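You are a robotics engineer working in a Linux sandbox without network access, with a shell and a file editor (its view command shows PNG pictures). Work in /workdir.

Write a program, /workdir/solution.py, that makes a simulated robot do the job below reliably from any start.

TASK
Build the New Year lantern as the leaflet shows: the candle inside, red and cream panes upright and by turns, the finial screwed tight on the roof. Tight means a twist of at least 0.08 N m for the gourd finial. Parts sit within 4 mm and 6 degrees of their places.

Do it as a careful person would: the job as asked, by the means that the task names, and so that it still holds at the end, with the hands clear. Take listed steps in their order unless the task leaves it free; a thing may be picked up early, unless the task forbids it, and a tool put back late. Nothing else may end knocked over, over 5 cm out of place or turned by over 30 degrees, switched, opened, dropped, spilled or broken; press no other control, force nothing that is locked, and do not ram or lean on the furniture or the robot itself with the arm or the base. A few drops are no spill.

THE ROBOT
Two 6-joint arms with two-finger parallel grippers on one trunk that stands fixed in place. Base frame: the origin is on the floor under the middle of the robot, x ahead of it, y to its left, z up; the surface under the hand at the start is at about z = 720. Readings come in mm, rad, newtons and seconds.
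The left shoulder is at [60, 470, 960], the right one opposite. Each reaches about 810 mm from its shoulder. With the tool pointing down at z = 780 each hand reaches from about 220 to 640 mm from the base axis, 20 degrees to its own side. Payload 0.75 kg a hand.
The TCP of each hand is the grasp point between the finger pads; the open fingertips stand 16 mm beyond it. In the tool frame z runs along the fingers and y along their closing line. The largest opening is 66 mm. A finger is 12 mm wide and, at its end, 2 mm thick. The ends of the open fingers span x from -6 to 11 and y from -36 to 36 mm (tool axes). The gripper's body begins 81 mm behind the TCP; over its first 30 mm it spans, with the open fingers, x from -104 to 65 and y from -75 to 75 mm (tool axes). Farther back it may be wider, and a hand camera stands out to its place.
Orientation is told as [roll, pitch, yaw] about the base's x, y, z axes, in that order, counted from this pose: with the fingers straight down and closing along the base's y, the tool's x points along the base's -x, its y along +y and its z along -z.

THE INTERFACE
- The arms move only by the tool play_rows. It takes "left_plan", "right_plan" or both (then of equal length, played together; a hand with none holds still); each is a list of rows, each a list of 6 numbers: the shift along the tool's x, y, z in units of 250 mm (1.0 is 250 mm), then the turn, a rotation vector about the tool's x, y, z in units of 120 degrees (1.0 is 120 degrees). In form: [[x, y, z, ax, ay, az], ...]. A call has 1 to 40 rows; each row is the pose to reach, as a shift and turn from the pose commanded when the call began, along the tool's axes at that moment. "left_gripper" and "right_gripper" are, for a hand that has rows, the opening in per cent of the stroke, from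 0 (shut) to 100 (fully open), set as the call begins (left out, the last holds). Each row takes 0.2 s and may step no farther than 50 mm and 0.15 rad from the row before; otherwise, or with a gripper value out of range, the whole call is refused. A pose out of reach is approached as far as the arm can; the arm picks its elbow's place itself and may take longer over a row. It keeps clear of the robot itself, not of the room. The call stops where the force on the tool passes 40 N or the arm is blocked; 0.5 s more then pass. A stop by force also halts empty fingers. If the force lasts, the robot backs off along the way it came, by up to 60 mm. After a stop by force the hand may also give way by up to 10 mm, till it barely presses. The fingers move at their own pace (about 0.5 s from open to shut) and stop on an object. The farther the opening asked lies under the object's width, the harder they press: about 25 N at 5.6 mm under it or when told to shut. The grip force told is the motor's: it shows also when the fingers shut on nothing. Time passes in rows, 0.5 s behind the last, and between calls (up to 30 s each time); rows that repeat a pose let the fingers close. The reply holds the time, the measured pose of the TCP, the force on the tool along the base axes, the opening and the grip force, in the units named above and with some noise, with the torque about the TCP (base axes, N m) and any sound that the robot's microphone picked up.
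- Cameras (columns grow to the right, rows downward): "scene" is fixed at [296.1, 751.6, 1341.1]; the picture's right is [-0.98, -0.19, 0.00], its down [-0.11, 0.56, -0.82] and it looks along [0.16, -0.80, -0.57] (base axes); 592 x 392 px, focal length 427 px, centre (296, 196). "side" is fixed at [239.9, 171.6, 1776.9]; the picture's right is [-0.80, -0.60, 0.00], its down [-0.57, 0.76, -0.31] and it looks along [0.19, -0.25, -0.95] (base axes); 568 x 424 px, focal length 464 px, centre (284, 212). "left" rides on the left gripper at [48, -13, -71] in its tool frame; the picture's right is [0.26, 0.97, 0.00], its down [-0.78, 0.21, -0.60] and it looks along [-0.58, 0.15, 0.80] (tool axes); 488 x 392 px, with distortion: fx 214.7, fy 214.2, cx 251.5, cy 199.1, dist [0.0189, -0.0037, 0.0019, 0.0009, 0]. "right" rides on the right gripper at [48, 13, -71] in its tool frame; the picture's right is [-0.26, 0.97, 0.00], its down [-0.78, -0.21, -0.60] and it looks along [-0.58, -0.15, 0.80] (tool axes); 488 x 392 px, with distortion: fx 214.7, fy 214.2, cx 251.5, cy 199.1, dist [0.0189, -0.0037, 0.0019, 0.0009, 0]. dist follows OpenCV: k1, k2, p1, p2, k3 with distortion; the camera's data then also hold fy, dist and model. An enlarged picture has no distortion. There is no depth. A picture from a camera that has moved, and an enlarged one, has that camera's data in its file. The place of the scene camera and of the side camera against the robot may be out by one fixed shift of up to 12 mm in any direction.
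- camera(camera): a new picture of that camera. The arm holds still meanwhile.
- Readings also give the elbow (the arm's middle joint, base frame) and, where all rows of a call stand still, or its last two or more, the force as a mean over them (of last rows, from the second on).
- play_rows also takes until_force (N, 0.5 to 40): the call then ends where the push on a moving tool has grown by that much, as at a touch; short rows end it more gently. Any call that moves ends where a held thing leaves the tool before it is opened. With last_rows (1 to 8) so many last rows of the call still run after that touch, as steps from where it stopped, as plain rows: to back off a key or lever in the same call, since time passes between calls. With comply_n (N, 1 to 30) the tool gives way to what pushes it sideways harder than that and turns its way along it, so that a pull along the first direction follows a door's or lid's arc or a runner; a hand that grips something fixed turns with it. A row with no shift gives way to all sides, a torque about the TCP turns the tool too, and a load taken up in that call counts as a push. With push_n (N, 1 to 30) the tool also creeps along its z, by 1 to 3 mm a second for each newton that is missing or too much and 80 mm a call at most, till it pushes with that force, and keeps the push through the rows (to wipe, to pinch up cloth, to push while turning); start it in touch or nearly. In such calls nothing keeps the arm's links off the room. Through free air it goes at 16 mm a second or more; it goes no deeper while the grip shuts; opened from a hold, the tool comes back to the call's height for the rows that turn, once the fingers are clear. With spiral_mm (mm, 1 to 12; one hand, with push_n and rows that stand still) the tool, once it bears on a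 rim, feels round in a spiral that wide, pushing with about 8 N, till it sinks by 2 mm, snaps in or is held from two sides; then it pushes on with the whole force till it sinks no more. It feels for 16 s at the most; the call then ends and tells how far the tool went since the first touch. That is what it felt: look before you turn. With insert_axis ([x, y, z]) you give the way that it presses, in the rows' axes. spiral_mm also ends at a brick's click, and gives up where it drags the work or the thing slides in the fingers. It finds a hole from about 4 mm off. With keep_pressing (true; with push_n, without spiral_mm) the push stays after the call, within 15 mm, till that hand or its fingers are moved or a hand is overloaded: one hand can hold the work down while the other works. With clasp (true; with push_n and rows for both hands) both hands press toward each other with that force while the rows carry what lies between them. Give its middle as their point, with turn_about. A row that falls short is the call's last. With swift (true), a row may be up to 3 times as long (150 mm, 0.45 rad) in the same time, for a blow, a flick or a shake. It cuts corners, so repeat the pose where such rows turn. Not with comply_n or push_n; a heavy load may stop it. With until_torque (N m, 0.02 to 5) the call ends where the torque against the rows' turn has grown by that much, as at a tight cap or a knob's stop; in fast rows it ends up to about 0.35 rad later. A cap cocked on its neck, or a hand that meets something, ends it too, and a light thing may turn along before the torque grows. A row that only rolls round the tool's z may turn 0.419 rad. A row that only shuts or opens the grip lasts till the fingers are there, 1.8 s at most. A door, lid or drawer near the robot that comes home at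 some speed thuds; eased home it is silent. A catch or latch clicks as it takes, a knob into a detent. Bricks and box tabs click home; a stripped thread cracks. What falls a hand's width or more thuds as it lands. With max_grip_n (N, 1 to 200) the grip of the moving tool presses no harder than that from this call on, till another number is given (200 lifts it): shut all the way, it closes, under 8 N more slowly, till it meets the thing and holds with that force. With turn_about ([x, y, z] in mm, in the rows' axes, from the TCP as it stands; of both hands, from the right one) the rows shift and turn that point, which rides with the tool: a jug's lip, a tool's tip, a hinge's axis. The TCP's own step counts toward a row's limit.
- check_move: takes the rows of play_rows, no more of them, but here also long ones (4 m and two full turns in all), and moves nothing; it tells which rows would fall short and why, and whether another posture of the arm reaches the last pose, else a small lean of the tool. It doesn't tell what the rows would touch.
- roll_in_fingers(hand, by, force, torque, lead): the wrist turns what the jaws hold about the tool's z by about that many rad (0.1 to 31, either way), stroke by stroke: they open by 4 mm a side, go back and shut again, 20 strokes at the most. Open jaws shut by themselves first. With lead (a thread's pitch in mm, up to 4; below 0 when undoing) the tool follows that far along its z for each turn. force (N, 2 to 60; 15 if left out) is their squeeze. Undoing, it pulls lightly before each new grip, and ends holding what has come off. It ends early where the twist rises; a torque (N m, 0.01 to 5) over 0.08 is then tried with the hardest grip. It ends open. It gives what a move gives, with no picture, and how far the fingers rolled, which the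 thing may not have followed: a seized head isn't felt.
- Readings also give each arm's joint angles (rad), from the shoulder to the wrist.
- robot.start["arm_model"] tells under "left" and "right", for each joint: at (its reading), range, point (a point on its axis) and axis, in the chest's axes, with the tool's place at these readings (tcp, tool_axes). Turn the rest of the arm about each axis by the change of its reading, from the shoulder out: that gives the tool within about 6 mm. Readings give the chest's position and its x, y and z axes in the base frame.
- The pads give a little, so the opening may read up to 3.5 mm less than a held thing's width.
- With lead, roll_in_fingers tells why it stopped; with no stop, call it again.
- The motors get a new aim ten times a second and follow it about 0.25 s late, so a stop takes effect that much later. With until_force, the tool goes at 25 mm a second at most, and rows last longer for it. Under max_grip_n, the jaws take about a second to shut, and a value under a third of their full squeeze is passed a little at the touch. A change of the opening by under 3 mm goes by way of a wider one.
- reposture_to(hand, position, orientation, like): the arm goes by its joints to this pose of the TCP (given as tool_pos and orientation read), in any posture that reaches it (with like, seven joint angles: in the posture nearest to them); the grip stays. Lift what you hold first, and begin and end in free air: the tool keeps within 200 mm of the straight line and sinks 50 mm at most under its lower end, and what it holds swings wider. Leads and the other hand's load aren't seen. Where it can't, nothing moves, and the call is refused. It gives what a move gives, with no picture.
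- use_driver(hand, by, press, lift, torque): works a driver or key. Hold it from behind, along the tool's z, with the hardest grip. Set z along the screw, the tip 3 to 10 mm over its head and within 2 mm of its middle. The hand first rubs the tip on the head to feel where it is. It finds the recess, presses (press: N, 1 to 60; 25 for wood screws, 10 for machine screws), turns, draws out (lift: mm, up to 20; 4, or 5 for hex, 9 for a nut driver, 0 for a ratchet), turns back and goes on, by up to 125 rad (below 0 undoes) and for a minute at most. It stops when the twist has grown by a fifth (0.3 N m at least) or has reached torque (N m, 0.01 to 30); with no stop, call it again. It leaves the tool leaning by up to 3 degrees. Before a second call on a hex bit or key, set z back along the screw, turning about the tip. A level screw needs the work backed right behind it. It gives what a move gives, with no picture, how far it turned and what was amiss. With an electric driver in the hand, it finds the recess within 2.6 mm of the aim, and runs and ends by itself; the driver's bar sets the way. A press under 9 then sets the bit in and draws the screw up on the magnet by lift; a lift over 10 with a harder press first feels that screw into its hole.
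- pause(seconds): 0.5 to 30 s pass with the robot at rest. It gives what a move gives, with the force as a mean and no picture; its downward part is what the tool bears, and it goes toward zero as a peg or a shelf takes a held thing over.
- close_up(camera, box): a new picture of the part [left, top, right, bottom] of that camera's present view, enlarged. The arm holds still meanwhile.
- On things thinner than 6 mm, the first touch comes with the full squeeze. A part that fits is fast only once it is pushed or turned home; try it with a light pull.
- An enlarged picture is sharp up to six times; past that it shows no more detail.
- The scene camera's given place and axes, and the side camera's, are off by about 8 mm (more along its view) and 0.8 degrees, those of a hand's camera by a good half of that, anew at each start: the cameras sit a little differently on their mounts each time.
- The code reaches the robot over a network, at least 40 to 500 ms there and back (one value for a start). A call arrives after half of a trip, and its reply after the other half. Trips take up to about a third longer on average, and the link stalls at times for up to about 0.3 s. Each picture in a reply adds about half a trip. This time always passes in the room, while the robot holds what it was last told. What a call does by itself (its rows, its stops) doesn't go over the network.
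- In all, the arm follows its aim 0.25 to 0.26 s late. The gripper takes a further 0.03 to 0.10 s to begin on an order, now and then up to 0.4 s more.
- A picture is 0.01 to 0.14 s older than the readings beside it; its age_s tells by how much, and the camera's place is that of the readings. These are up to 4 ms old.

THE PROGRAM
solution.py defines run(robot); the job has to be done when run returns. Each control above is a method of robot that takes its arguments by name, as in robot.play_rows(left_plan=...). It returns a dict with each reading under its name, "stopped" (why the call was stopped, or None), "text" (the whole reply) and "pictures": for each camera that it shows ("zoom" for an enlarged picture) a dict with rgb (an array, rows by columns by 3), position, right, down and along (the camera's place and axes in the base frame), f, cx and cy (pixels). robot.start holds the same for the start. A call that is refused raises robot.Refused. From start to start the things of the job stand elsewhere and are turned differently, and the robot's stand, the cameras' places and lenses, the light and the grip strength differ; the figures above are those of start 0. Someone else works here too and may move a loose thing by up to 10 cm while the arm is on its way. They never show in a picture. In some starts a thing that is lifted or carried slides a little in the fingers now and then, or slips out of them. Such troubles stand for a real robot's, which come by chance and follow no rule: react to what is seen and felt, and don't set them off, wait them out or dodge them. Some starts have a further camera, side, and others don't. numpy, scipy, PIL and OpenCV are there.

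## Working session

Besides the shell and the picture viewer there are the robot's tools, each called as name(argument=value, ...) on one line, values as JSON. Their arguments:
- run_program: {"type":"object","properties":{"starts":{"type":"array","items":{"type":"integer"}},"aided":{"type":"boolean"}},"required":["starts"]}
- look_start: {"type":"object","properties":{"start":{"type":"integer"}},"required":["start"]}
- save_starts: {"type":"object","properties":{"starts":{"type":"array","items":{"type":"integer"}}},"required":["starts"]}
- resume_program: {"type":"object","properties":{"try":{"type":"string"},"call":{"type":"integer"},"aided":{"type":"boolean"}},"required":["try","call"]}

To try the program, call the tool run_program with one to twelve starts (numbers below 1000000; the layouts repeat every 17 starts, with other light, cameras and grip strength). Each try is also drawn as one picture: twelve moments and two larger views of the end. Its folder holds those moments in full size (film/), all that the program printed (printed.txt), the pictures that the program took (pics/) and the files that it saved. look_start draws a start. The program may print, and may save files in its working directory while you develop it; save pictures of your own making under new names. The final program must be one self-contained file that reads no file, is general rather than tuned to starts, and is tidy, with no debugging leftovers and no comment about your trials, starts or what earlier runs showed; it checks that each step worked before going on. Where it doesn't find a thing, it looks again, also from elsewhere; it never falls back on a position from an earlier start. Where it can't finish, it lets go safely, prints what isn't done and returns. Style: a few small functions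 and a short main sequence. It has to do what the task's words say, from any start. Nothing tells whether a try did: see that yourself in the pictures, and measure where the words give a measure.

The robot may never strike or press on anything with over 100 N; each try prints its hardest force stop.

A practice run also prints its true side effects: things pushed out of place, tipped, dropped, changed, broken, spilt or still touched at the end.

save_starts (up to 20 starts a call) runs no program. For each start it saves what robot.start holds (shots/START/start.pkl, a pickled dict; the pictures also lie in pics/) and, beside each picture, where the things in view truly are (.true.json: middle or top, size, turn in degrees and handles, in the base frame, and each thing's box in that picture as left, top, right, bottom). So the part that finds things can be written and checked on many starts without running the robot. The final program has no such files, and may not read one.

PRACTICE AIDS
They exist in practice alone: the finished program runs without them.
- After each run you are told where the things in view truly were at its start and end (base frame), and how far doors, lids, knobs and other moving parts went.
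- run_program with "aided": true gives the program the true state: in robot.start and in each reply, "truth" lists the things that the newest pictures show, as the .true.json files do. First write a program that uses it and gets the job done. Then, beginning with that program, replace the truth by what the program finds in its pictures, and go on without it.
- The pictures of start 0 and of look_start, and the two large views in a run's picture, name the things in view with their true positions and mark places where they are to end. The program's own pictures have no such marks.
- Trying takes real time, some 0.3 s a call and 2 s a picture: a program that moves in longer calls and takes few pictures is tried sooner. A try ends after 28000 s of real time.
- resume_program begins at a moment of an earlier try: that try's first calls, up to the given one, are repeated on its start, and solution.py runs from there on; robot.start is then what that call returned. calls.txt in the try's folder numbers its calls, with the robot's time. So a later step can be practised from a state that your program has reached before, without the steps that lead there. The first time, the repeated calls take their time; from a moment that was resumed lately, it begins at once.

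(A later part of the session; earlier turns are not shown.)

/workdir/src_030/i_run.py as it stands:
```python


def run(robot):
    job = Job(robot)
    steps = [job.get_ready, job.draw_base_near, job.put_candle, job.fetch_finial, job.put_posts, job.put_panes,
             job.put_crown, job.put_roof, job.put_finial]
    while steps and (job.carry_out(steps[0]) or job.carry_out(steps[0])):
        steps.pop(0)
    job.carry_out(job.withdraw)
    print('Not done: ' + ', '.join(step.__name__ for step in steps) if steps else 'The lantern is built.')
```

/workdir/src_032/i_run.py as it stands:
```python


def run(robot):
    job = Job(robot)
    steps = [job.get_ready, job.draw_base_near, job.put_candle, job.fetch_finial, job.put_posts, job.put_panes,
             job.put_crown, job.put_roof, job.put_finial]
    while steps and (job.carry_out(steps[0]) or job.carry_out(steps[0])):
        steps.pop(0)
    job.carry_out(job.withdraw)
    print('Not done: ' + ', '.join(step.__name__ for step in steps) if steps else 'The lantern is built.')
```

View /workdir/runs/038_start91/film.png

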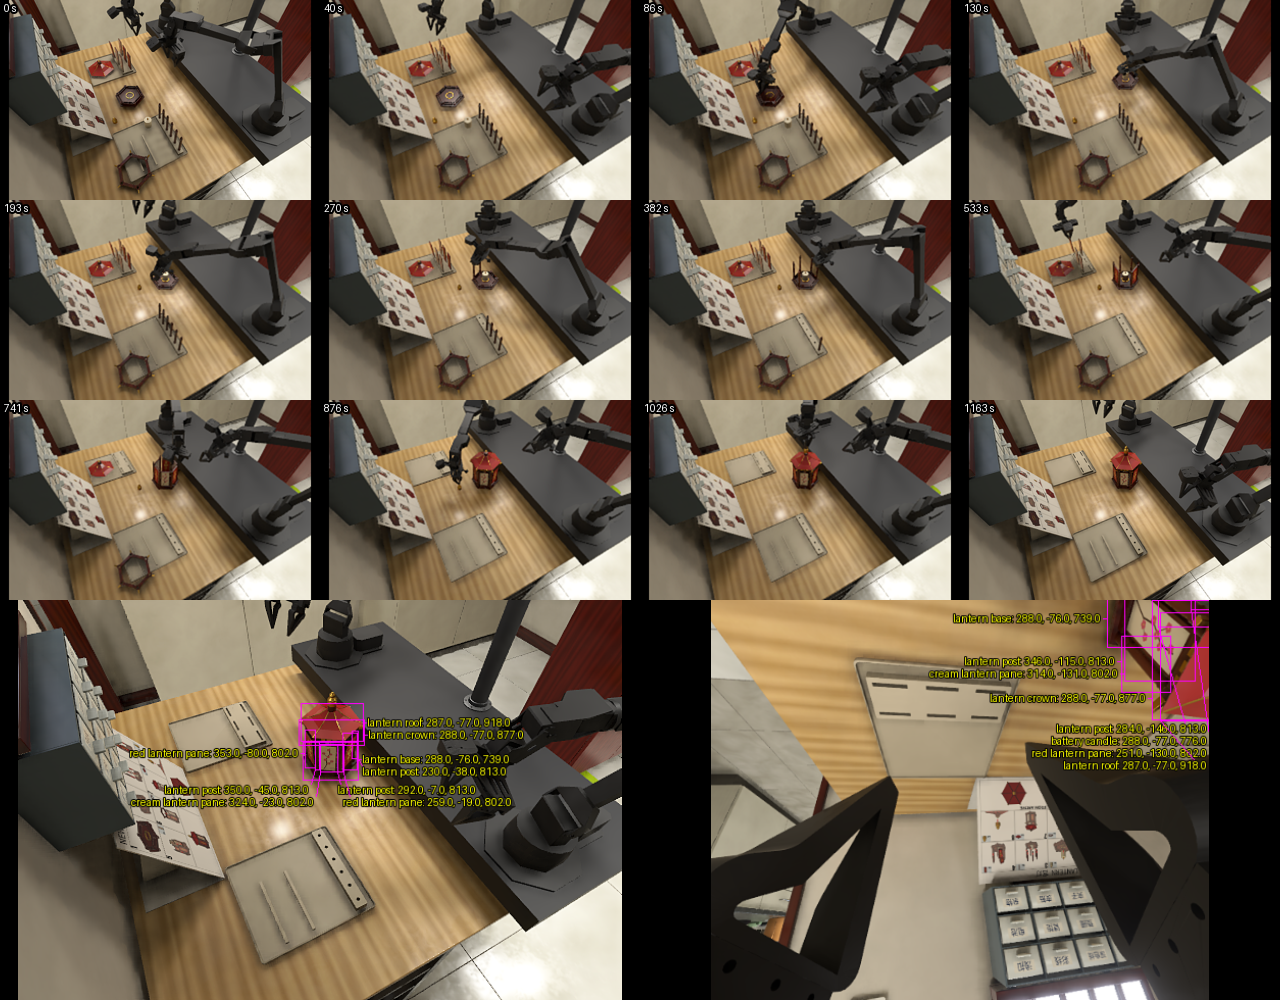

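```bash
cd /workdir && wc -l src/*.py && cat src/h_*.py src/i_run.py
```

```text
  196 src/a_geometry.py
  113 src/b_parts.py
  148 src/c_vision.py
   86 src/d_world.py
  235 src/e_arm.py
  209 src/f_look.py
  118 src/g_moves.py
  510 src/h_job.py
   10 src/i_run.py
 1625 total


# ---------------------------------------------------------------- taking and setting down

# Where the camera is pointed when a kind is sought; each look searches all the table that it shows.
LOOKOUTS = {'base': [(450, 0, 740), (330, 0, 740)],
            'candle': [(590, 300, 730), (540, 200, 730), (620, 400, 730)],
            'post': [(450, 290, 790), (450, 210, 790), (450, 390, 790)],
            'red pane': [(470, -315, 780), (470, -240, 780), (470, -400, 780)],
            'roof': [(600, -340, 750), (620, -220, 750)],
            'finial': [(660, 220, 730), (660, 100, 730), (680, 340, 730), (430, 0, 730)]}
LOOKOUTS.update({'crown': LOOKOUTS['candle'], 'cream pane': LOOKOUTS['red pane']})
Plan = namedtuple('Plan', 'cost arm grasp goal')


def clear_of(thing, G):
    """How far to rise from grasp G till the fingertips are well over the thing."""
    return thing.shape.cloud[:, 2].max() + 25 - apply(G, PAD)[2]


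def all_ways(spot, turns=1):
    """Poses at a spot, turned every way that differs for a thing that looks alike so many times in a turn."""
    return [pose(spot) @ turned(yaw * DEG) for yaw in range(0, 360 // turns, 15)]


class Hands(Cell):
    """Takes things and sets them in, steering by what the cameras see."""

    def find(self, arm, kinds, points=()):
        """Looks round, from one direction after another, till no thing of these kinds is missing."""
        for tilt, turn in (25, 0), (25, 30), (25, -30), (8, 0):
            for point in [*points, *LOOKOUTS[kinds[0].name]]:
                if self.missing(*kinds) and self.view(arm, np.array(point, float), 340, tilt, turn):
                    for sought in [[FINIAL], [FALLEN]] if kinds[0].name == 'finial' else [kinds]:
                        self.search(arm, sought)
        if self.missing(*kinds):
            raise Trouble('the %s was not found' % self.missing(*kinds)[0].kind.name)

    def find_again(self, arm, thing):
        """Looks for a thing that is not where it was expected."""
        thing.found = False
        self.find(arm, [thing.kind], [(*thing.pose[:2, 3], TABLE + 30)])

    def spot(self, arm, thing):
        """Whether a look finds a thing where it was last seen, or a little off; if not, it is sought."""
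        for amount, askew in (1, thing.kind.askew / 2), (5, 3 * bool(thing.rack)):
            thing.blur(doubt([amount, amount, 0.2], [askew, askew, amount * (thing.kind.turns < ROUND)]))
            if self.look(arm, thing):
                return True
        self.find_again(arm, thing)
        return False

    def attempt(self, action, arm, thing, *details):
        """Tells whether an action with a thing worked; finds the thing again if it slips out."""
        try:
            return action(arm, thing, *details)
        except Slipped:
            arm.held = None
            thing.hang(None)
            self.find_again(arm, thing)
            return False

    def persist(self, action, arm, thing, *details):
        if not any(self.attempt(action, arm, thing, *details) for _ in range(7)):
            raise Trouble('the %s could not be put in its place' % thing.kind.name)

    def settle(self, arm, target, near, tries=4, free=True):
        """Brings the hand, or what it holds, near a pose, going by the readings."""
        moving = arm.held or arm.hand
        for attempt in range(tries):
            if within(target, moving.pose, near * (1 + attempt / 8)) or arm.glide(target @ inv(moving.pose) @ arm.pose, free=free):
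                break

    def steer(self, arm, host, target, watch, near):
        """Settles and looks by turns, till a look confirms the pose in the host's axes."""
        for attempt in range(5):
            self.settle(arm, host.pose @ target, near * (1 + attempt / 8 if attempt else 3))
            if not watch():
                return False
            if within(host.pose @ target, (arm.held or arm.hand).pose, near * (1.2 + attempt / 6)):
                return True
        return False

    def plan_grasp(self, arm, thing, grasps, goals, rise):
        """The easiest grasp, in the thing's axes, that also lets it be set down at one of the goals."""
        best, opening = Plan(np.inf, arm, None, None), thing.kind.opening
        for G in grasps:
            ways = [S @ G for S in thing.alike()]
            camera_low = max(TABLE + 60 - (thing.pose @ G @ arm.camera.T)[2, 3], 0) / 15
            cost, i = self.choose(arm, [thing.pose @ way for way in ways], 50, opening, thing, extra=camera_low)
            if cost < best.cost:
                ends = [goal @ way for goal in goals for way in ways]
                more, j = self.choose(arm, ends, rise, opening, thing)
                if cost + more < best.cost:
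                    best = Plan(cost + more, arm, ways[i], ends[j] @ inv(ways[i]))
        return best

    def take(self, arm, thing, plan, lift=45.0):
        """Tells whether the thing hangs in the fingers; if not, they are open and clear of it."""
        if plan.cost == np.inf:
            raise Trouble('the %s is out of reach' % thing.kind.name)
        self.travel(arm, thing.pose @ raised(plan.grasp, clear_of(thing, plan.grasp)), thing.kind.opening)
        if not self.spot(arm, thing):
            return False
        if self.steer(arm, thing, plan.grasp, lambda: self.look(arm, thing), doubt([1.5, 1.0, 1.5], 1.5)):
            arm.grip(0)
            if any(abs(arm.width + 1 - width) < 3 for width in thing.kind.widths) and self.lift(arm, thing, plan.grasp, lift):
                return True
        self.let_go(arm, thing)
        thing.blur(doubt([3, 3, 1.5], [2, 2, 3 * (thing.kind.turns < ROUND)]))
        return False

    def lift(self, arm, thing, G, height):
        """Lifts the thing between the shut fingers and sees how it lies in them."""
        if thing.parent is None:
            thing.origin = thing.pose
        thing.put(arm.hand, inv(G), doubt(0.15, 0.2))
        arm.held, thing.rack = thing, None
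        self.loosen(arm, 1.5)
        arm.glide(raised(arm.pose, height))
        if self.see_held(arm):
            return True
        arm.glide(raised(arm.pose, -height), free=False)
        return False

    def see_held(self, arm):
        """Whether a look finds the held thing, also if it has slid far."""
        if self.look(arm, arm.held):
            return True
        self.loosen(arm, 6)
        return bool(self.look(arm, arm.held))

    def let_go(self, arm, thing):
        if arm.held:
            arm.held = None
            thing.hang(None)
        arm.grip(thing.kind.opening)
        arm.glide(raised(arm.pose, clear_of(thing, inv(thing.pose) @ arm.pose)))

    def set_down(self, arm, place):
        thing = arm.held
        arm.glide(raised(place, -1.5) @ inv(thing.T), 4, free=False)
        self.let_go(arm, thing)
        thing.expect(place, 3, 2 * (thing.kind.turns < ROUND))

    def put_back(self, arm):
        """Returns the held thing to where it was taken."""
        thing = arm.held
        self.travel(arm, raised(thing.origin, 45) @ inv(thing.T))
        self.see_held(arm)
        self.settle(arm, raised(thing.origin, 25), doubt([0.8, 0.8, 3], 1.0))
        self.set_down(arm, thing.origin)
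        thing.rack = thing.kind.rack

    def plan_shift(self, arm, thing, grasps, spot, extra):
        """The easiest way to stand a thing at another spot on the table."""
        plan = self.plan_grasp(arm, thing, grasps, all_ways((*spot[:2], TABLE), thing.kind.turns), 40)
        return plan._replace(cost=plan.cost + extra)

    def stand(self, arm, thing):
        """Sets the held thing down where it hangs, and sees that it stands there."""
        self.see_held(arm)
        self.set_down(arm, pose((*thing.pose[:2, 3], TABLE)) @ turned(heading(thing.pose[:, 0])))
        self.view(arm, thing.pose[:3, 3], 280)
        self.spot(arm, thing)

    def slide(self, arm, thing, plan):
        """Moves a thing in a straight line, just over the table."""
        if self.take(arm, thing, plan, 3):
            arm.glide(raised(plan.goal, 3) @ inv(thing.T), 16)
            self.stand(arm, thing)

    def carry(self, arm, thing, plan):
        if self.take(arm, thing, plan, 45 if apart(thing.pose, self.base.pose) < 150 else 90):
            self.travel(arm, raised(plan.goal, 40) @ inv(thing.T))
            if thing.kind is FALLEN and lean(plan.goal @ LYING) < DEG:
                thing.kind = FINIAL
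                thing.put(arm.hand, thing.T @ LYING, doubt(1.0, 2.0))
            self.stand(arm, thing)

    def watch(self, arm, host, in_doubt=False):
        """Finds the held thing and its host with both cameras; in doubt, the other hand's goes first."""
        for again in in_doubt, True, True:
            eyes = [self.other(arm), arm] if again else [arm, self.other(arm)]
            seen = [t for eye in eyes for t in self.look(eye, arm.held, host, wide=eye is not arm)]
            if arm.held not in seen:
                self.loosen(arm, 5)
            elif host not in seen:
                self.base.blur(doubt([6, 6, 0], [0, 0, 3]))
            else:
                return True
        raise Trouble('the %s is not where it should be' % (host if arm.held in seen else arm.held).kind.name)

    def bring(self, arm, host, seat):
        """Carries the held thing to just over its seat; gives the seat, turned as suits the arm."""
        thing, (depth, _, rise) = arm.held, WAY_IN[arm.held.kind.name]
        seats = [seat @ S for S in thing.alike()]
        _, i = self.choose(arm, [host.pose @ S @ inv(thing.T) for S in seats], rise, thing.kind.opening)
        if i is None:
            raise Trouble('the place for the %s is out of reach' % thing.kind.name)
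        self.travel(arm, host.pose @ raised(seats[i], rise) @ inv(thing.T))
        self.watch(arm, host)
        if rise > depth + 15:
            self.settle(arm, host.pose @ raised(seats[i], rise - 3), doubt([2.0, 2.0, 5], 1.5))
            arm.glide(host.pose @ raised(seats[i], depth + 10) @ inv(thing.T))
        return seats[i]

    def set_in(self, arm, host, seat):
        """Lowers the held thing well into its seat, and eases the push."""
        depth, slack, _ = WAY_IN[arm.held.kind.name]
        for _ in range(4):
            self.steer(arm, host, raised(seat, depth + 4), lambda: self.watch(arm, host), doubt([slack / 2] * 2 + [2.5], 1.0))
            short = self.lower(arm, host, seat, depth)
            if short < depth / 2:
                return self.settle(arm, host.pose @ raised(seat, short - 2), doubt([1.2, 1.2, 2.5], 1.5), 2, free=False)
            arm.glide(host.pose @ raised(seat, depth + 12) @ inv(arm.held.T))
            self.loosen(arm, 2)
            host.blur(doubt([0.5, 0.5, 0], [0, 0, 0.3]))
            self.watch(arm, host, in_doubt=True)
        raise Trouble('the %s does not go in' % arm.held.kind.name)

    def lower(self, arm, host, seat, depth):
        """Goes down in stages for as long as the held thing follows; gives how far over its seat it ends."""
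        for height in [depth - 7] * (depth > 10) + [-1]:
            arm.glide(host.pose @ raised(seat, height) @ inv(arm.held.T), 4, free=False)
            short = between(host.pose @ seat, arm.held.pose)[2]
            if short > height + 3.5:
                break
        return short

    def inspect(self, arm, thing, host, amount=1):
        """Whether either camera finds a thing in its seat, allowing for this amount of doubt."""
        thing.put(host, thing.seat, amount * doubt([0.7, 0.7, 1.0], [1.5, 1.5, 0.7]))
        self.base.blur(doubt([0.3, 0.3, 0], [0, 0, 0.2]))
        return thing in self.look(arm, thing, host) + self.look(self.other(arm), thing, host, wide=True)

    def seated(self, arm, thing, host):
        return any(self.inspect(arm, thing, host, amount) and thing.sits() for amount in (1, 4))

    def slip_off(self, arm, pane):
        """Draws the barely open fingers up from a pane's top, which leaves it upright in its wide slot."""
        arm.grip(7)
        arm.glide(raised(arm.pose, clear_of(pane, pane.grasp)), 4)
        arm.grip(28)

    def straighten(self, arm, pane):
        """For as long as the pane under the hand is seen to lean, takes it by the top again."""
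        for _ in range(6):
            seen = self.inspect(arm, pane, self.base)
            foot, slant = between(pane.seat, pane.T)[[0, 4]]
            if not seen or abs(slant) < min(0.7 + 0.15 * pane.tries, 1.4) * DEG:
                return
            over_foot, pane.tries = self.base.pose @ pane.seat @ pose(foot * X) @ pane.grasp, pane.tries + 1
            arm.glide(over_foot, 6)
            self.settle(arm, over_foot, doubt([3, 0.4, 3], 1.0), 2, free=False)
            self.slip_off(arm, pane)

    def leave(self, arm, thing, host, seat):
        """Lets go of a thing in its seat; tells whether it is seen to sit well there."""
        arm.held, thing.seat, thing.grasp, thing.tries = None, seat, inv(thing.T), thing.tries + 1
        thing.hang(host)
        if thing in self.all(RED, CREAM):
            self.slip_off(arm, thing)
            self.straighten(arm, thing)
        else:
            self.let_go(arm, thing)
        return self.seated(arm, thing, host)


# ---------------------------------------------------------------- the steps

SITE = pose((290, -72, TABLE))   # where both arms reach all round the lantern
STROKE = 2.7                     # how far the wrist may roll either way
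HOME = 69.9                      # the finial's height in the roof's axes when it is screwed down
TIGHT = 0.11                     # N m, beyond the wrist's own friction


class Job(Hands):
    def __init__(self, robot):
        super().__init__(robot)
        self.base, self.candle, self.crown, self.roof, self.finial = self.all(BASE, CANDLE, CROWN, ROOF, FINIAL)

    def get_ready(self):
        """Calibrates each hand on its fingers and on the base, and finds the parts."""
        for arm in self.arms:
            arm.anchor()
            self.look_at_fingers(arm)
        for arm in self.right, self.left:
            self.travel(arm, self.home(arm))
        trays = {self.right: [[RED, CREAM], [ROOF]], self.left: [[POST], [CANDLE, CROWN]]}
        for arm in self.right, self.left:
            self.travel(arm, arm.radial(np.array([300, 160 * arm.sign, 1000.0]), 22 * DEG))
            self.look(arm, self.base) if self.base.found else self.search(arm, [BASE])
            self.find(arm, [BASE])
            for distance, tilt, turn in (330, 45, -25), (300, 20, 30):
                self.view(arm, self.base.pose[:3, 3], distance, tilt, turn)
                self.look(arm, self.base)
            for kinds in trays[arm]:
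                self.find(arm, kinds)
            self.withdraw()

    def strain_on_way(self, plan):
        if plan.cost == np.inf:
            return np.inf
        return max(strain(q) for q in plan.arm.line(self.base.pose @ plan.grasp, plan.goal @ plan.grasp))

    def draw_base_near(self):
        """Slides the base to the site; from far out, in stages and with the nearer arm."""
        for _ in range(8):
            if apart(self.base.pose, SITE) < 15:
                self.observe(self.right, 40)
                if self.spot(self.right, self.base):
                    return
            self.withdraw()
            start, way = self.base.pose[:3, 3], (SITE - self.base.pose)[:3, 3]
            plans = [self.plan_shift(arm, self.base, BASE.grasps, start + share * way, 6 * (1 - share) + (arm is self.left))
                     for arm in self.arms for share in (1, 0.6, 0.35, 0.2)]
            plan = min(plans, key=lambda plan: plan.cost + 0.2 * self.strain_on_way(plan))
            self.attempt(self.slide, plan.arm, self.base, plan)
        raise Trouble('the base could not be drawn near')

    def observe(self, arm, height, distance=360, tilt=48):
        if not self.view(arm, self.base.pose[:3, 3] + height * Z, distance, tilt):
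            raise Trouble('there is no place to watch from')

    def fit_in(self, arm, thing, host, seat):
        rise = WAY_IN[thing.kind.name].rise
        if not thing.done and self.take(arm, thing, self.plan_grasp(arm, thing, thing.kind.grasps, [host.pose @ seat], rise)):
            place = self.bring(arm, host, seat)
            self.set_in(arm, host, place)
            thing.done = self.leave(arm, thing, host, place)
        return thing.done

    def fill(self, arm, kind, seats):
        """Fits the parts of a kind into the base: the seats far from the arm first, and the parts near the base."""
        for seat in sorted(seats, key=lambda seat: -apart(self.base.pose @ seat, arm.shoulder)):
            there = [t for t in self.all(kind) if apart(t.pose, self.base.pose @ seat) < 15]
            waiting = sorted((t for t in self.all(kind) if not t.done), key=lambda t: 2 * t.pose[0, 3] + abs(t.pose[1, 3]))
            self.persist(self.fit_in, arm, (there + waiting)[0], self.base, seat)

    def put_candle(self):
        self.draw_base_near()
        self.persist(self.fit_in, self.left, self.candle, self.base, pose(20.2 * Z))

    def put_posts(self):
        self.observe(self.right, 40)
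        self.fill(self.left, POST, [turned(k * SIXTH) @ pose((SOCKET, 0, 21)) for k in range(6)])

    def put_panes(self):
        self.observe(self.left, 70, 400)
        slots = [turned((k + 0.5) * SIXTH) @ pose((SLOT, 0, 20)) for k in range(6)]
        self.fill(self.right, RED, slots[::2])
        self.fill(self.right, CREAM, slots[1::2])
        for pane in sorted(self.all(RED, CREAM), key=lambda pane: heading(pane.seat[:, 3])):
            self.check_pane(self.right, pane)

    def check_pane(self, arm, pane):
        """Looks at a pane once more, for it may tip over when another is set in."""
        self.travel(arm, self.base.pose @ pane.seat @ raised(pane.grasp, clear_of(pane, pane.grasp)), 28)
        self.straighten(arm, pane)
        pane.done = self.seated(arm, pane, self.base)
        if not pane.done:
            raise Trouble('a pane does not stand straight')

    def put_crown(self):
        self.observe(self.right, 80, 380, 40)
        self.persist(self.fit_in, self.left, self.crown, self.base, pose(148 * Z))

    def put_roof(self):
        self.observe(self.left, 150)
        self.persist(self.fit_in, self.right, self.roof, self.crown, pose(9 * Z))

    def from_above(self, spot):
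        """How hard it is for the right hand to take the finial from straight above at a spot."""
        return self.choose(self.right, [T @ FROM_ABOVE[0] for T in all_ways(spot)], 50, FINIAL.opening, self.finial)[0]

    def plan_fetch(self, spots):
        plans = [self.plan_shift(arm, self.finial, grasps, spot, extra + (arm is self.right) + ease)
                 for spot, ease in zip(spots, map(self.from_above, spots))
                 for arm in self.arms for grasps, extra in ((FINIAL.grasps, 0), (BY_THE_KNOB, 2))]
        return min(plans, key=lambda plan: plan.cost)

    def plan_rescue(self, spots):
        """A way to stand the fallen finial up at a spot or, failing that, to lay it there the better for that."""
        places = [T for spot in sorted(spots, key=self.from_above)[:6] for T in all_ways(spot)]
        handy = [T for T in places for arm in self.arms
                 if self.choose(arm, [T @ G for G in TO_STAND_UP], 50, FALLEN.opening, self.finial)[0] < 1.5]
        for grasps, goals in (TO_STAND_UP, [T @ inv(LYING) for T in places]), (FALLEN.grasps, handy), (ANYHOW, places):
            plan = min((self.plan_grasp(arm, self.finial, grasps, goals, 40) for arm in self.arms), key=lambda plan: plan.cost)
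            if plan.cost < np.inf:
                break
        return plan

    def fetch_finial(self):
        """Brings the finial to where the right hand can take it from straight above."""
        self.travel(self.right, self.home(self.right))
        self.find(self.left, [FINIAL])
        spots = [self.base.pose[:3, 3] + spin(a * DEG * Z) @ (r * X) for r in (168, 183) for a in (-14, -7, 0, 7)]
        for _ in range(10):
            self.withdraw()
            if self.finial.kind is FINIAL and self.from_above(self.finial.pose[:3, 3]) < 4:
                return
            plan = self.plan_fetch(spots) if self.finial.kind is FINIAL else self.plan_rescue(spots)
            self.attempt(self.carry, plan.arm, self.finial, plan)
        raise Trouble('the finial could not be fetched')

    def start_finial(self, arm, finial):
        """Sets the finial on the stud and gives it its first turn."""
        self.fetch_finial()
        self.observe(self.left, 200)
        seat = pose(77 * Z)
        if not self.take(arm, finial, self.plan_grasp(arm, finial, FROM_ABOVE, [self.roof.pose @ seat], 20)):
            return False
        seat = self.bring(arm, self.roof, seat)
        self.steer(arm, self.roof, raised(seat, 7), lambda: self.watch(arm, self.roof), doubt([0.6, 0.6, 2], 0.7))
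        arm.glide(self.roof.pose @ raised(seat, -1) @ inv(finial.T), 3, free=False)
        arm.held = None
        finial.put(self.roof, raised(seat, -1), doubt([0.5, 0.5, 1.5], 1.0))
        arm.bear(8)
        arm.roll(0.7, 0.1)
        arm.bear(0)
        return self.finial_height(arm) < seat[2, 3]

    def finial_height(self, arm):
        """Opens the fingers and sees how high the finial sits on the roof."""
        arm.grip(36)
        for amount in 1, 3, 8:
            self.finial.blur(doubt([0.2, 0.2, 1], [0.3, 0.3, 0]))
            self.roof.blur(doubt([0.3, 0.3, 0.1], [0.1, 0.1, 1.5]))
            self.base.blur(amount * doubt([0.7, 0.7, 0], [0, 0, 1.5]))
            seen = self.look(self.other(arm), self.finial, self.roof, self.crown, wide=True) + self.look(arm, self.finial, self.roof)
            if self.finial in seen and self.roof in seen:
                return self.finial.T[2, 3]
        arm.glide(raised(arm.pose, 50))
        raise Slipped('the finial is not on the roof')

    def wind_back(self, arm, height):
        """Turns the open hand back for a new stroke and centres it on the finial, the pads this high on it."""
        arm.roll(-STROKE - arm.links.read[5])
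        turn = turned(heading((inv(self.roof.pose) @ arm.pose)[:3, 1]) - np.pi / 2)
        G = grasp((-PAD[0], 0, self.finial.T[2, 3] + height), 0)
        self.settle(arm, self.roof.pose @ turn @ G, doubt([0.8, 0.8, 1.5], 0.7))

    def run_down(self, arm):
        """A quick stroke, which leaves the finial loose."""
        arm.grip(0)
        arm.bear(10)
        arm.roll(STROKE - arm.links.read[5], until_torque=0.1)
        return False

    def tighten(self, arm, force):
        """A slow stroke that feels for the seat and goes on there in steps; tells whether the finial got tight."""
        idle = np.mean([arm.twist() for _ in range(4)][1:])
        arm.grip(0)
        arm.bear(0.75 * force)
        if not any(arm.roll(1.6, 0.08, until_torque=0.06) for _ in range(3)) or arm.press(force) < 0.7 * force:
            return False
        twists = [arm.twist(), arm.twist()]
        while len(twists) < 10 and np.mean(twists[-2:]) < idle + TIGHT:
            twists.append(arm.twist())
        return np.mean(twists[-2:]) >= idle + TIGHT

    def screw_down(self, arm, finial):
        """Turns the finial till it is tight, bearing down on its shoulder so that the posts do not twist into the panes.

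        If the fingers slip on the knob, the last strokes take it by the body.
        """
        for height, force in 11 * [(31, 26)] + 4 * [(13, 8)]:
            self.wind_back(arm, height)
            tight = self.tighten(arm, force) if finial.T[2, 3] < HOME + 1.6 else self.run_down(arm)
            arm.bear(0)
            tight = self.finial_height(arm) < HOME + 0.8 and tight
            if tight:
                break
        self.let_go(arm, finial)
        return tight

    def put_finial(self):
        if self.finial.parent is not self.roof:
            self.persist(self.start_finial, self.right, self.finial)
        if not self.attempt(self.screw_down, self.right, self.finial):
            raise Trouble('the finial does not get tight')
        if not (self.roof.sits() and self.crown.sits()):
            raise Trouble('the roof has shifted')

    def check_lantern(self):
        """Looks from both sides whether the panes in view still stand upright."""
        for arm in self.arms:
            self.observe(arm, 80, 380)
        for pane in self.all(RED, CREAM):
            if all(self.inspect(self.right, pane, self.base, amount) and lean(pane.T) > 3.5 * DEG for amount in (2, 4)):
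                raise Trouble('a pane has tipped over')

    def carry_out(self, step):
        """Tells whether a step worked; if not, it says why and empties the hands."""
        try:
            step()
            return True
        except (Trouble, self.robot.Refused) as trouble:
            print('%s: %s' % (step.__name__, trouble))
        for arm in (arm for arm in self.arms if arm.held):
            thing = arm.held
            try:
                self.put_back(arm)
            except (Trouble, self.robot.Refused):
                arm.held = None
                thing.hang(None)
                arm.glide(raised(arm.pose, TABLE - thing.pose[2, 3]), until_force=15)
                self.let_go(arm, thing)
        return False


def run(robot):
    job = Job(robot)
    steps = [job.get_ready, job.put_candle, job.fetch_finial, job.put_posts, job.put_panes,
             job.put_crown, job.put_roof, job.put_finial, job.check_lantern]
    while steps and (job.carry_out(steps[0]) or job.carry_out(steps[0])):
        steps.pop(0)
    job.carry_out(job.withdraw)
    print('Not done: ' + ', '.join(step.__name__ for step in steps) if steps else 'The lantern is built.')
```

```bash
cd /workdir && head -c 1500 runs/038_start91/calls.txt; echo; tail -n 175 runs/038_start91/calls.txt | cut -c1-210 | grep -v camera | head -120; ls runs/038_start91/pics | tail -n 30
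```

```text
1 0.8 s reposture_to
2 0.9 s close_up
3 1.8 s reposture_to
4 1.8 s close_up
5 6.8 s play_rows
6 12.6 s play_rows
7 16.3 s play_rows
8 16.4 s close_up
9 17.8 s close_up
10 21.9 s play_rows
11 21.9 s close_up
12 27.6 s play_rows
13 27.7 s close_up
14 33.2 s play_rows
15 33.3 s close_up
16 34.1 s close_up
17 34.4 s close_up
18 34.5 s close_up
19 34.7 s close_up
20 34.9 s close_up
21 35.0 s close_up
22 38.2 s play_rows
23 38.2 s close_up
24 39.5 s close_up
25 43.6 s play_rows
26 47.3 s play_rows
27 47.4 s close_up
28 51.0 s play_rows
29 51.1 s close_up
30 55.3 s play_rows
31 55.4 s close_up
32 61.5 s play_rows
33 61.6 s close_up
34 62.0 s close_up
35 62.2 s close_up
36 62.3 s close_up
37 62.5 s close_up
38 62.7 s close_up
39 62.9 s close_up
40 66.2 s play_rows
41 66.3 s close_up
42 67.2 s close_up
43 67.5 s close_up
44 71.8 s play_rows
45 80.3 s play_rows
46 80.4 s close_up
47 82.7 s play_rows
48 82.8 s close_up
49 84.3 s play_rows
50 85.9 s play_rows
51 86.0 s close_up
52 93.3 s play_rows
53 93.3 s close_up
54 94.8 s play_rows
55 96.2 s play_rows
56 98.6 s play_rows
57 102.7 s play_rows
58 102.8 s close_up
59 106.9 s play_rows
60 107.0 s close_up
61 115.2 s play_rows
62 115.3 s close_up
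63 118.5 s play_rows
64 118.6 s close_up
65 120.0 s play_rows
66 122.6 s play_rows
67 122.7 s close_up
68 130.2 s play_rows
69 130.3 s close_up
70 130.4 s close_up
71 132.2 s play_rows
72 132.3 s close_up
73 132.5 s close_up
74 134.0 s play_rows
75 134.1 s close_up
76 134.2 s close_up
77 136.6 s 
529 928.8 s play_rows
530 930.2 s play_rows
531 931.6 s play_rows
532 935.0 s play_rows
533 936.4 s play_rows
534 937.8 s play_rows
535 937.9 s close_up
536 938.6 s close_up
537 942.1 s play_rows
538 943.5 s play_rows
539 944.9 s play_rows
540 946.3 s play_rows
541 950.1 s play_rows
542 951.5 s play_rows
543 952.9 s play_rows
544 952.9 s close_up
545 953.7 s close_up
546 957.2 s play_rows
547 958.6 s play_rows
548 960.0 s play_rows
549 961.6 s play_rows
550 963.0 s play_rows
551 966.8 s play_rows
552 968.2 s play_rows
553 969.6 s play_rows
554 969.6 s close_up
555 970.4 s close_up
556 974.0 s play_rows
557 975.4 s play_rows
558 976.8 s play_rows
559 978.2 s play_rows
560 982.0 s play_rows
561 983.4 s play_rows
562 984.8 s play_rows
563 985.0 s close_up
564 985.7 s close_up
565 989.4 s play_rows
566 990.8 s play_rows
567 992.2 s play_rows
568 993.0 s play_rows
569 994.1 s pause
570 995.2 s pause
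571 996.2 s pause
572 997.0 s play_rows
573 998.1 s pause
574 999.2 s pause
575 1000.3 s pause
576 1001.1 s play_rows
577 1002.2 s pause
578 1003.2 s pause
579 1004.3 s pause
580 1005.1 s play_rows
581 1006.2 s pause
582 1007.3 s pause
583 1008.4 s pause
584 1009.8 s play_rows
585 1011.2 s play_rows
586 1016.8 s play_rows
587 1021.5 s play_rows
588 1026.3 s play_rows
589 1027.8 s play_rows
590 1029.2 s play_rows
591 1029.2 s close_up
592 1029.9 s close_up
593 1033.2 s play_rows
594 1034.7 s play_rows
595 1035.5 s play_rows
596 1036.5 s pause
597 1037.6 s pause
598 1038.7 s pause
599 1039.5 s play_rows
600 1040.6 s pause
601 1041.7 s pause
602 1042.7 s pause
603 1043.5 s play_rows
604 1044.6 s pause
605 1045.7 s pause
606 1046.8 s pause
607 1047.6 s play_rows
608 1048.7 s pause
609 1049.8 s pause
610 1050.8 s pause
611 1052.2 s play_rows
612 1053.6 s play_rows
613 1058.8 s play_rows
614 1063.6 s play_rows
615 1068.4 s play_rows
616 1069.8 s play_rows
617 1071.2 s play_rows
618 1071.3 s close_up
619 1072.0 s close_up
620 1075.3 s play_rows
621 1076.7 s play_rows
622 1077.6 s play_rows
623 1078.7 s pause
624 1079.8 s pause
625 1080.9 s pause
626 1081.7 s play_rows
627 1082.8 s pause
628 1083.8 s pause
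629 1084.9 s pause
630 1085.7 s play_rows
631 1086.8 s pause
632 1087.9 s pause
633 1089.0 s pause
634 1089.8 s play_rows
635 1090.8 s pause
636 1091.9 s pause
637 1093.0 s pause
638 1094.4 s play_rows
639 1095.8 s play_rows
640 1098.1 s play_rows
641 1098.9 s reposture_to
642 1100.5 s play_rows
643 1101.6 s pause
644 1103.0 s play_rows
645 1104.1 s pause
646 1104.9 s play_rows
647 1106.0 s pause
648 1107.3 s pause
741_zoom.json
741_zoom.png
744_zoom.json
744_zoom.png
745_zoom.json
745_zoom.png
746_zoom.json
746_zoom.png
747_zoom.json
747_zoom.png
748_zoom.json
748_zoom.png
749_zoom.json
749_zoom.png
750_zoom.json
750_zoom.png
751_zoom.json
751_zoom.png
752_zoom.json
752_zoom.png
753_zoom.json
753_zoom.png
754_zoom.json
754_zoom.png
755_zoom.json
755_zoom.png
756_zoom.json
756_zoom.png
757_zoom.json
757_zoom.png
```

```bash
cd /workdir && cat src/e_arm.py && sed -n 1,113p src/b_parts.py
```

```text
# ---------------------------------------------------------------- the arms

UPPER, FORE, HAND = 305.9, 300.0, 200.0
DOWN = turned(np.pi, Y)


def forward(q):
    """The tool's pose in the shoulder's axes, and each joint's axis and a point on it."""
    R, point, axes, points = np.eye(3), np.zeros(3), [], []
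    for angle, axis, link in zip(q, (Z, Y, Y, Z, Y, Z), (0, UPPER, FORE, 0, HAND, 0)):
        axes.append(R @ axis)
        points.append(point)
        R = R @ spin(angle * axis)
        point = point + link * R[:, 2]
    return pose(point, R), np.array(axes), np.array(points)


def inverse(T):
    """The joint angles, elbow up, for a tool pose in the shoulder's axes."""
    wrist = T[:3, 3] - HAND * T[:3, 2]
    bend = np.arccos(np.clip((wrist @ wrist - UPPER ** 2 - FORE ** 2) / (2 * UPPER * FORE), -1, 1))
    rise = np.arctan2(length(wrist[:2]), wrist[2]) - np.arctan2(FORE * np.sin(bend), UPPER + FORE * np.cos(bend))
    M = (spin(heading(wrist) * Z) @ spin((rise + bend) * Y)).T @ T[:3, :3]
    way = 1 if M[0, 2] >= 0 else -1
    return np.array([heading(wrist), rise, bend, np.arctan2(way * M[1, 2], way * M[0, 2]),
                     way * np.arccos(np.clip(M[2, 2], -1, 1)), np.arctan2(way * M[2, 1], -way * M[2, 0])])


def strain(q):
    """0 for an easy posture, growing toward the limits of the joints, infinite beyond them."""
    if not (q[1] < 1.41 and 0.25 < q[2] < 2.6 and abs(q[3]) < 1.3 and 0.13 < q[4] < 2.08 and abs(q[5]) < 2.7):
        return np.inf
    near_limits = np.maximum([q[1] - 1.28, 0.85 - q[2], 0.5 - q[2], 0.5 - q[4], 0.25 - q[4]], 0) @ [20, 4, 10, 2, 8]
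    return near_limits + 0.2 * (abs(q[3]) + abs(q[5]))


def camera_pose(picture):
    axes = np.c_[picture['right'], picture['down'], picture['along']]
    return pose(picture['position'], Rotation.from_matrix(axes).as_matrix())


def eased(n):
    t = np.arange(1, n + 1) / n
    return t * t * (3 - 2 * t)


class Links:
    """The arm from shoulder to tool, with the errors of its joints: offsets, and sag under its weight."""

    def __init__(self, known, stand):
        self.stand, self.slot = stand, known.enrol(self, 12)
        self.errors, self.read = np.zeros(12), np.zeros(6)
        known.P[self.slot, self.slot] = np.diag(np.repeat([0.03, 0.008], 6) ** 2)

    def absorb(self, step):
        self.errors += step

    @staticmethod
    def load(q):
        T, axes, points = forward(q)
        return -np.cross(axes, apply(T, -130 * Z) - points)[:, 2] / [400, 400, 300, 70, 70, 70]

    def true(self, read):
        return read + self.errors[:6] + self.errors[6:] * self.load(read)

    def reading(self, q):
        return q - self.errors[:6] - self.errors[6:] * self.load(q - self.errors[:6])

    def locate(self):
        (S, J), (T, axes, points) = self.stand.locate(), forward(self.true(self.read))
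        joints = np.vstack([(np.cross(axes, T[:3, 3] - points) @ T[:3, :3]).T, (axes @ T[:3, :3]).T])
        J = adjoint(inv(T)) @ J
        J[:, self.slot] = np.c_[joints, joints * self.load(self.read)]
        return S @ T, J

    @property
    def pose(self):
        return self.stand.pose @ forward(self.true(self.read))[0]


class Arm:
    """Brings the true tool to a pose, leading each soft joint by what its friction holds it back."""
    SLOP = doubt(0.45, 0.12)
    HEAVY = np.array([0, 1, 1, 0, 0, 0])
    SAG, PLAY, GIVE = np.array([[0, 20.2, 7.2, 3.3, 3.3, 0], [2.3, 16.5, 6.5, 2.6, 3.5, 2.5], [0, 1.5, 1.15, 0, 0, 0]]) / 1e3

    def __init__(self, robot, known, side):
        self.robot, self.known, self.side, self.held = robot, known, side, None
        self.sign = 1 if side == 'left' else -1
        self.shoulder = pose(robot.start['chest position'] + np.array(robot.start['arm_model'][side]['point'][1]))
        self.links = Links(known, Frame(known, None, self.shoulder, doubt(1.0, 0.2)))
        self.hand = Frame(known, self.links, pose(), self.SLOP)
        self.note(robot.start)
        self.camera = Frame(known, self.hand, inv(self.told) @ camera_pose(robot.start['pictures'][side]), doubt(4.0, 0.5))
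        self.sag, self.play, self.command = self.SAG, self.PLAY, self.told

    def note(self, reply):
        """Takes in the readings; the slop wanders the more, the farther the tool has gone."""
        self.reply, self.width, before = reply, reply[self.side + '_grip_width'], self.links.pose
        turn = Rotation.from_euler('xyz', reply[self.side + '_orientation']).as_matrix()
        self.told = pose(reply[self.side + '_tool_pos'], turn) @ DOWN
        self.links.read = inverse(inv(self.shoulder) @ self.told)
        gone = between(before, self.links.pose)
        keep = np.exp(-(length(gone[:3]) + 200 * length(gone[3:])) / 250)
        self.hand.T = nudge(keep * between(pose(), self.hand.T))
        self.known.P[self.hand.slot] *= keep
        self.known.P[:, self.hand.slot] *= keep
        self.hand.blur(self.SLOP * np.sqrt(1 - keep ** 2))

    @property
    def pose(self):
        return self.hand.pose

    def joints(self, T):
        return inverse(inv(self.links.stand.T) @ T @ inv(self.hand.T))

    def tool(self, q):
        return self.links.stand.T @ forward(q)[0] @ self.hand.T

    def strain(self, T):
        return strain(self.links.reading(self.joints(T)))

    def radial(self, point, tilt=0.0, turn=0.0):
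        """The tool at a point, its fingers leaning away from the shoulder by tilt."""
        return pose(point) @ turned(heading(point - self.shoulder[:3, 3]) + turn) @ turned(np.pi - tilt, Y)

    def shape(self, opening=None, case=True):
        return gripper_shape(round(self.width if opening is None else opening), -self.sign * case)

    def anchor(self):
        """Makes the commanded pose known again, which rows count from."""
        self.command = self.shoulder @ forward(self.links.read - self.sag * Links.load(self.links.read))[0]
        angles = Rotation.from_matrix((self.command @ inv(DOWN))[:3, :3]).as_euler('xyz')
        try:
            self.note(self.robot.reposture_to(hand=self.side, position=self.command[:3, 3].tolist(), orientation=angles.tolist(),
                                              like=list(self.reply[self.side + '_joint angles'])))
        except self.robot.Refused:
            self.command = self.told

    def play_rows(self, rows, **options):
        """Plays rows in mm and rad; tells whether the arm stopped short."""
        width, plan = self.width, (np.array(rows) / np.repeat([250, 120 * DEG], 3)).tolist()
        self.note(self.robot.play_rows(**{self.side + '_plan': plan}, **options))
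        self.command, text = self.command @ nudge(rows[-1]), self.reply['text']
        stopped = bool(self.reply['stopped']) or 'hand out of reach' in text
        if stopped:
            self.anchor()
        if self.held and (self.width < 0.6 * width - 1 or 'left the tool' in text):
            raise Slipped('the %s slipped out' % self.held.kind.name)
        return stopped

    def send(self, commands, opening=None, **options):
        """Goes through these commanded poses; tells whether the arm stopped short."""
        steps, last = [], self.command
        for T in commands:
            gone = between(last, T)
            n = 1 + int(max(length(gone[:3]) / 46, length(gone[3:]) / 0.14))
            steps += [last @ nudge(gone * (i + 1) / n) for i in range(n)]
            last = T
        if opening is not None:
            options[self.side + '_gripper'] = float(np.clip(opening / 0.66, 0, 100))
        while steps:
            rows = [between(self.command, T) for T in steps[:40]]
            rows = rows[:next((i for i, row in enumerate(rows) if length(row[3:]) > 2.8), 40)]
            if self.play_rows(rows, **options):
                return True
            steps = steps[len(rows):]
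        return False

    def follow(self, path, opening=None, free=True, **options):
        """Goes through these true joint angles, one a row. In free air it learns the joints' lag.

        A joint is led while it moves and let go at the end, or it would creep on.
        """
        last, way, commands = self.links.read, np.zeros(6), []
        for q in path:
            q, load = self.links.reading(q), Links.load(q)
            moving = np.abs(q - last) > 5e-4
            way, last = np.where(moving, np.sign(q - last), way), np.where(moving, q, last)
            rest = q - self.sag * load
            commands.append(rest + way * self.play * np.where(self.HEAVY, load, 1))
        commands += [commands[-1], rest]
        stopped = self.send([self.shoulder @ forward(q)[0] for q in commands], opening, **options)
        if free and not stopped:
            miss = 0.1 * np.clip(self.links.read - q, -0.005, 0.005) * abs(way) * self.HEAVY
            self.sag = np.clip(self.sag + miss, 0.7 * self.SAG, 1.3 * self.SAG)
            self.play = np.clip(self.play - way * miss, 0.7 * self.PLAY, 1.3 * self.PLAY)
        return stopped

    def line(self, A, B, step=25.0):
        gone = between(A, B)
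        n = 2 + int(1.5 * max(length(gone[:3]), 300 * length(gone[3:])) / step)
        return [self.joints(A @ nudge(gone * t)) for t in eased(n)]

    def arc(self, A, B, step=40.0):
        a, b = self.joints(A), self.joints(B)
        n = 2 + int(1.5 * np.abs((b - a) * [550, 550, 400, 250, 300, 300]).max() / step)
        return [a + (b - a) * t for t in eased(n)]

    def glide(self, T, step=10.0, **options):
        return self.follow(self.line(self.pose, T, step), **options)

    def bear(self, force):
        """Bears straight down with about this force, by leading the shoulder and the elbow; 0 eases off."""
        q, start = self.links.read, inverse(inv(self.shoulder) @ self.command)
        lead = force * self.GIVE - self.sag + self.play * [0, force > 0, 0, 0, 0, 0]
        self.send([self.shoulder @ forward(c)[0] for c in np.linspace(start, q + lead * Links.load(q), 5)[1:]])

    def press(self, force):
        """Bears down harder by steps, till the readings show this force; gives what they show."""
        for share in np.linspace(0.65, 1.35, 7):
            self.bear(share * force)
            felt = self.robot.pause(seconds=0.5)[self.side + '_mean force'][2]
            if felt > force:
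                break
        return felt

    def roll(self, angle, step=0.4, **options):
        """Turns the wrist alone; tells whether it stopped short."""
        turns = np.linspace(0, angle, 2 + int(abs(angle) / step))[1:]
        return self.play_rows(np.outer(turns, [0, 0, 0, 0, 0, 1]), **options)

    def twist(self):
        """Rolls on a little; gives the mean torque that then stands against it."""
        self.roll(0.03)
        replies = [self.reply] + [self.robot.pause(seconds=0.5) for _ in range(3)]
        return -self.told[:3, 2] @ np.mean([reply[self.side + '_wrist_torque'] for reply in replies], 0)

    def grip(self, opening, **options):
        return self.send([self.command] * 3, opening, **options)

    def picture(self, box=(0, 0, 488, 392)):
        return View(self.robot.close_up(camera=self.side, box=[int(v) for v in box])['pictures']['zoom'])


# ---------------------------------------------------------------- the parts and the gripper

SOCKET = 70.0          # from the lantern's axis to a post
SLOT = 60.62           # from the lantern's axis to a pane
PAD = np.array([3.0, 0, 10])   # the middle of the finger pads in the tool's axes


def base_shape():
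    s = Shape()
    s.solid(lathe([(86, 13.6), (86, 19.4)], 6))
    for k in range(6):
        corner, side = turned(k * SIXTH), turned((k + 0.5) * SIXTH)
        s.solid(apply(corner, lathe([(8.34, 19.4), (8.34, 38)], 24, (SOCKET, 0))), above(20))
        s.mark(apply(corner, circle(4.11, 38, 16, (SOCKET, 0))), sign=-1, weight=2)
        for wall in (SLOT - 6.89, SLOT + 3.89):
            s.solid(apply(side, block([wall, wall + 3], [-25.1, 25.1], [19.4, 34.44])),
                    lambda a, b: min(a[2], b[2]) > 20, weight=0.5)
    s.mark(circle(23.22, 26.8), sign=1)
    s.mark(circle(19.75, 26.8), sign=-1)
    return s


def candle_shape():
    s = Shape(2)
    s.solid(lathe([(19, 0), (19, 52.5)]))
    s.solid(lathe([(1.8, 52.5), (4.65, 59.2), (0.6, 73)], 12), upright, weight=2)
    return s


def post_shape():
    s = Shape(2)
    for end in pose(), pose((0, 0, 144), spin(np.pi * X)):
        for profile in [(1.9, 0), (3.76, 4.5), (3.76, 17)], [(6.2, 17), (6.2, 25), (5, 27)]:
            level = apply(end, profile[0][1] * Z)[2]
            s.solid(apply(end, lathe(profile, 16)), lambda a, b: upright(a, b) or abs(a[2] - level) < 0.01)
        s.solid(apply(end, lathe([(5, 27), (6.14, 30), (5.42, 33)], 16)), upright)
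    s.solid(lathe([(5.42, 33), (5.42, 111)], 16), upright, weight=0.6)
    return s


def pane_shape(coins):
    s = Shape()
    s.solid(block([-2.5, 2.5], [-24.85, 24.85], [0, 124]))
    for face in (turned(way) @ pose((2.5, 0, 0), np.c_[Y, Z, X]) for way in (0, np.pi)):
        frames = [(21.6, 16, 120, 1)] + [(18.65, 20.4, 116.8, 1), (17.6, 21.5, 115.7, -1)] * coins
        for y, low, high, sign in frames:
            corners = [[-y, low, 0], [y, low, 0], [y, high, 0], [-y, high, 0]]
            s.mark(apply(face, corners), face[:3, 2], sign=sign, weight=0.6 if coins else 1)
        for radius, z in [(8.7, 95), (12.5, 71.5), (8.7, 48.1)] * coins:
            s.mark(apply(face, circle(radius, 0, 24, (0, z))), face[:3, 2], sign=1)
    return s


def crown_shape():
    s = Shape()
    for k in range(6):
        corner, side = turned(k * SIXTH), turned((k + 0.5) * SIXTH)
        s.solid(apply(corner, lathe([(9.2, 0), (9.2, 18)], 24, (SOCKET, 0))))
        s.mark(apply(corner, circle(5, 18, 16, (SOCKET, 0))), sign=-1, weight=2)
        tab = np.vstack([block([78], [-2.7, 2.7], [3, 12.4]), block([92.2], [-2.7, 2.7], [7.3, 16.7])])
        s.solid(apply(corner, tab), weight=0.4)
        s.solid(apply(side, block([SLOT - 5.9, SLOT + 5.9], [-29, 29], [1.3, 17.8])), lambda a, b: length(a - b) > 20)
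    return s


def roof_shape():
    s = Shape()
    tiers = [(88, 13), (57.5, 22.8), (34.7, 35.1), (14, 54.8)]
    s.solid(lathe([(60, 0), (60, 13)], 6), None)
    s.mark(circle(*tiers[0], 6))
    for low, high in zip(tiers, tiers[1:]):
        s.solid(lathe([low, high], 6), None)
        for k in range(6):
            for way in -1, 1:
                rib = apply(turned(k * SIXTH), [[r, 0.77 * way, z + 1] for r, z in (low, high)])
                s.line(*rib[::way], Z, Z, sign=1, weight=0.5)
    s.solid(lathe([(11.7, 54.8), (11.7, 68.6)], 24), above(56), weight=2)
    s.solid(lathe([(3, 68.6), (3, 80), (2, 81)], 12), above(70), weight=2)
    return s


def finial_shape(T):
    """The finial at pose T."""
    s, body, knob = Shape(1.5), [(12.3, 0), (12.4, 16.6), (11.9, 18.2), (6.3, 24.5)], [(6.3, 24.5), (8.2, 29.2), (7.9, 31.3), (2.2, 38.6)]
    s.solid(apply(T, lathe(body, 24)), lambda *ends: apply(inv(T), ends)[:, 2].min() < 24)
    s.solid(apply(T, lathe(knob, 16)), lambda *ends: upright(*apply(inv(T), ends)))
    return s


@lru_cache(None)
def gripper_shape(opening, camera_side=0):
    """The hand in the tool's axes; with a camera_side (1 or -1), the camera's case too."""
    s = Shape(2)
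    for way in -1, 1:
        def finger(points):
            return (points + [0, opening / 2, 0]) * [1, way, 1]
        wedge = np.vstack([block([-1.8, 8.2], [-0.1, 1.55], [15.45]), block([-22.2, 18.6], [5.75, 27], [-39.4])])
        s.solid(finger(wedge), above(0), sign=-1)
        knuckle = [block([-22, 22], [6, 28], [-39.4]), block([-27, 33], [7, 30], [-47, -66]), block([-24, 24], [9, 40], [-95])]
        s.solid(finger(np.vstack(knuckle)), None)
    s.solid(np.vstack([block([-26, 22], [-75, 75], [-81, -105]), block([-35, 30], [-25, 25], [-81, -215])]), None)
    s.solid(block([-104, -35], [-23, 23], [-88, -132]), None)
    if camera_side:
        s.solid(block([30, 65], [2 * camera_side, 26 * camera_side], [-68, -94]), None)
    return s


def solid_shape(points):
    s = Shape()
    s.solid(points, None)
    return s
```

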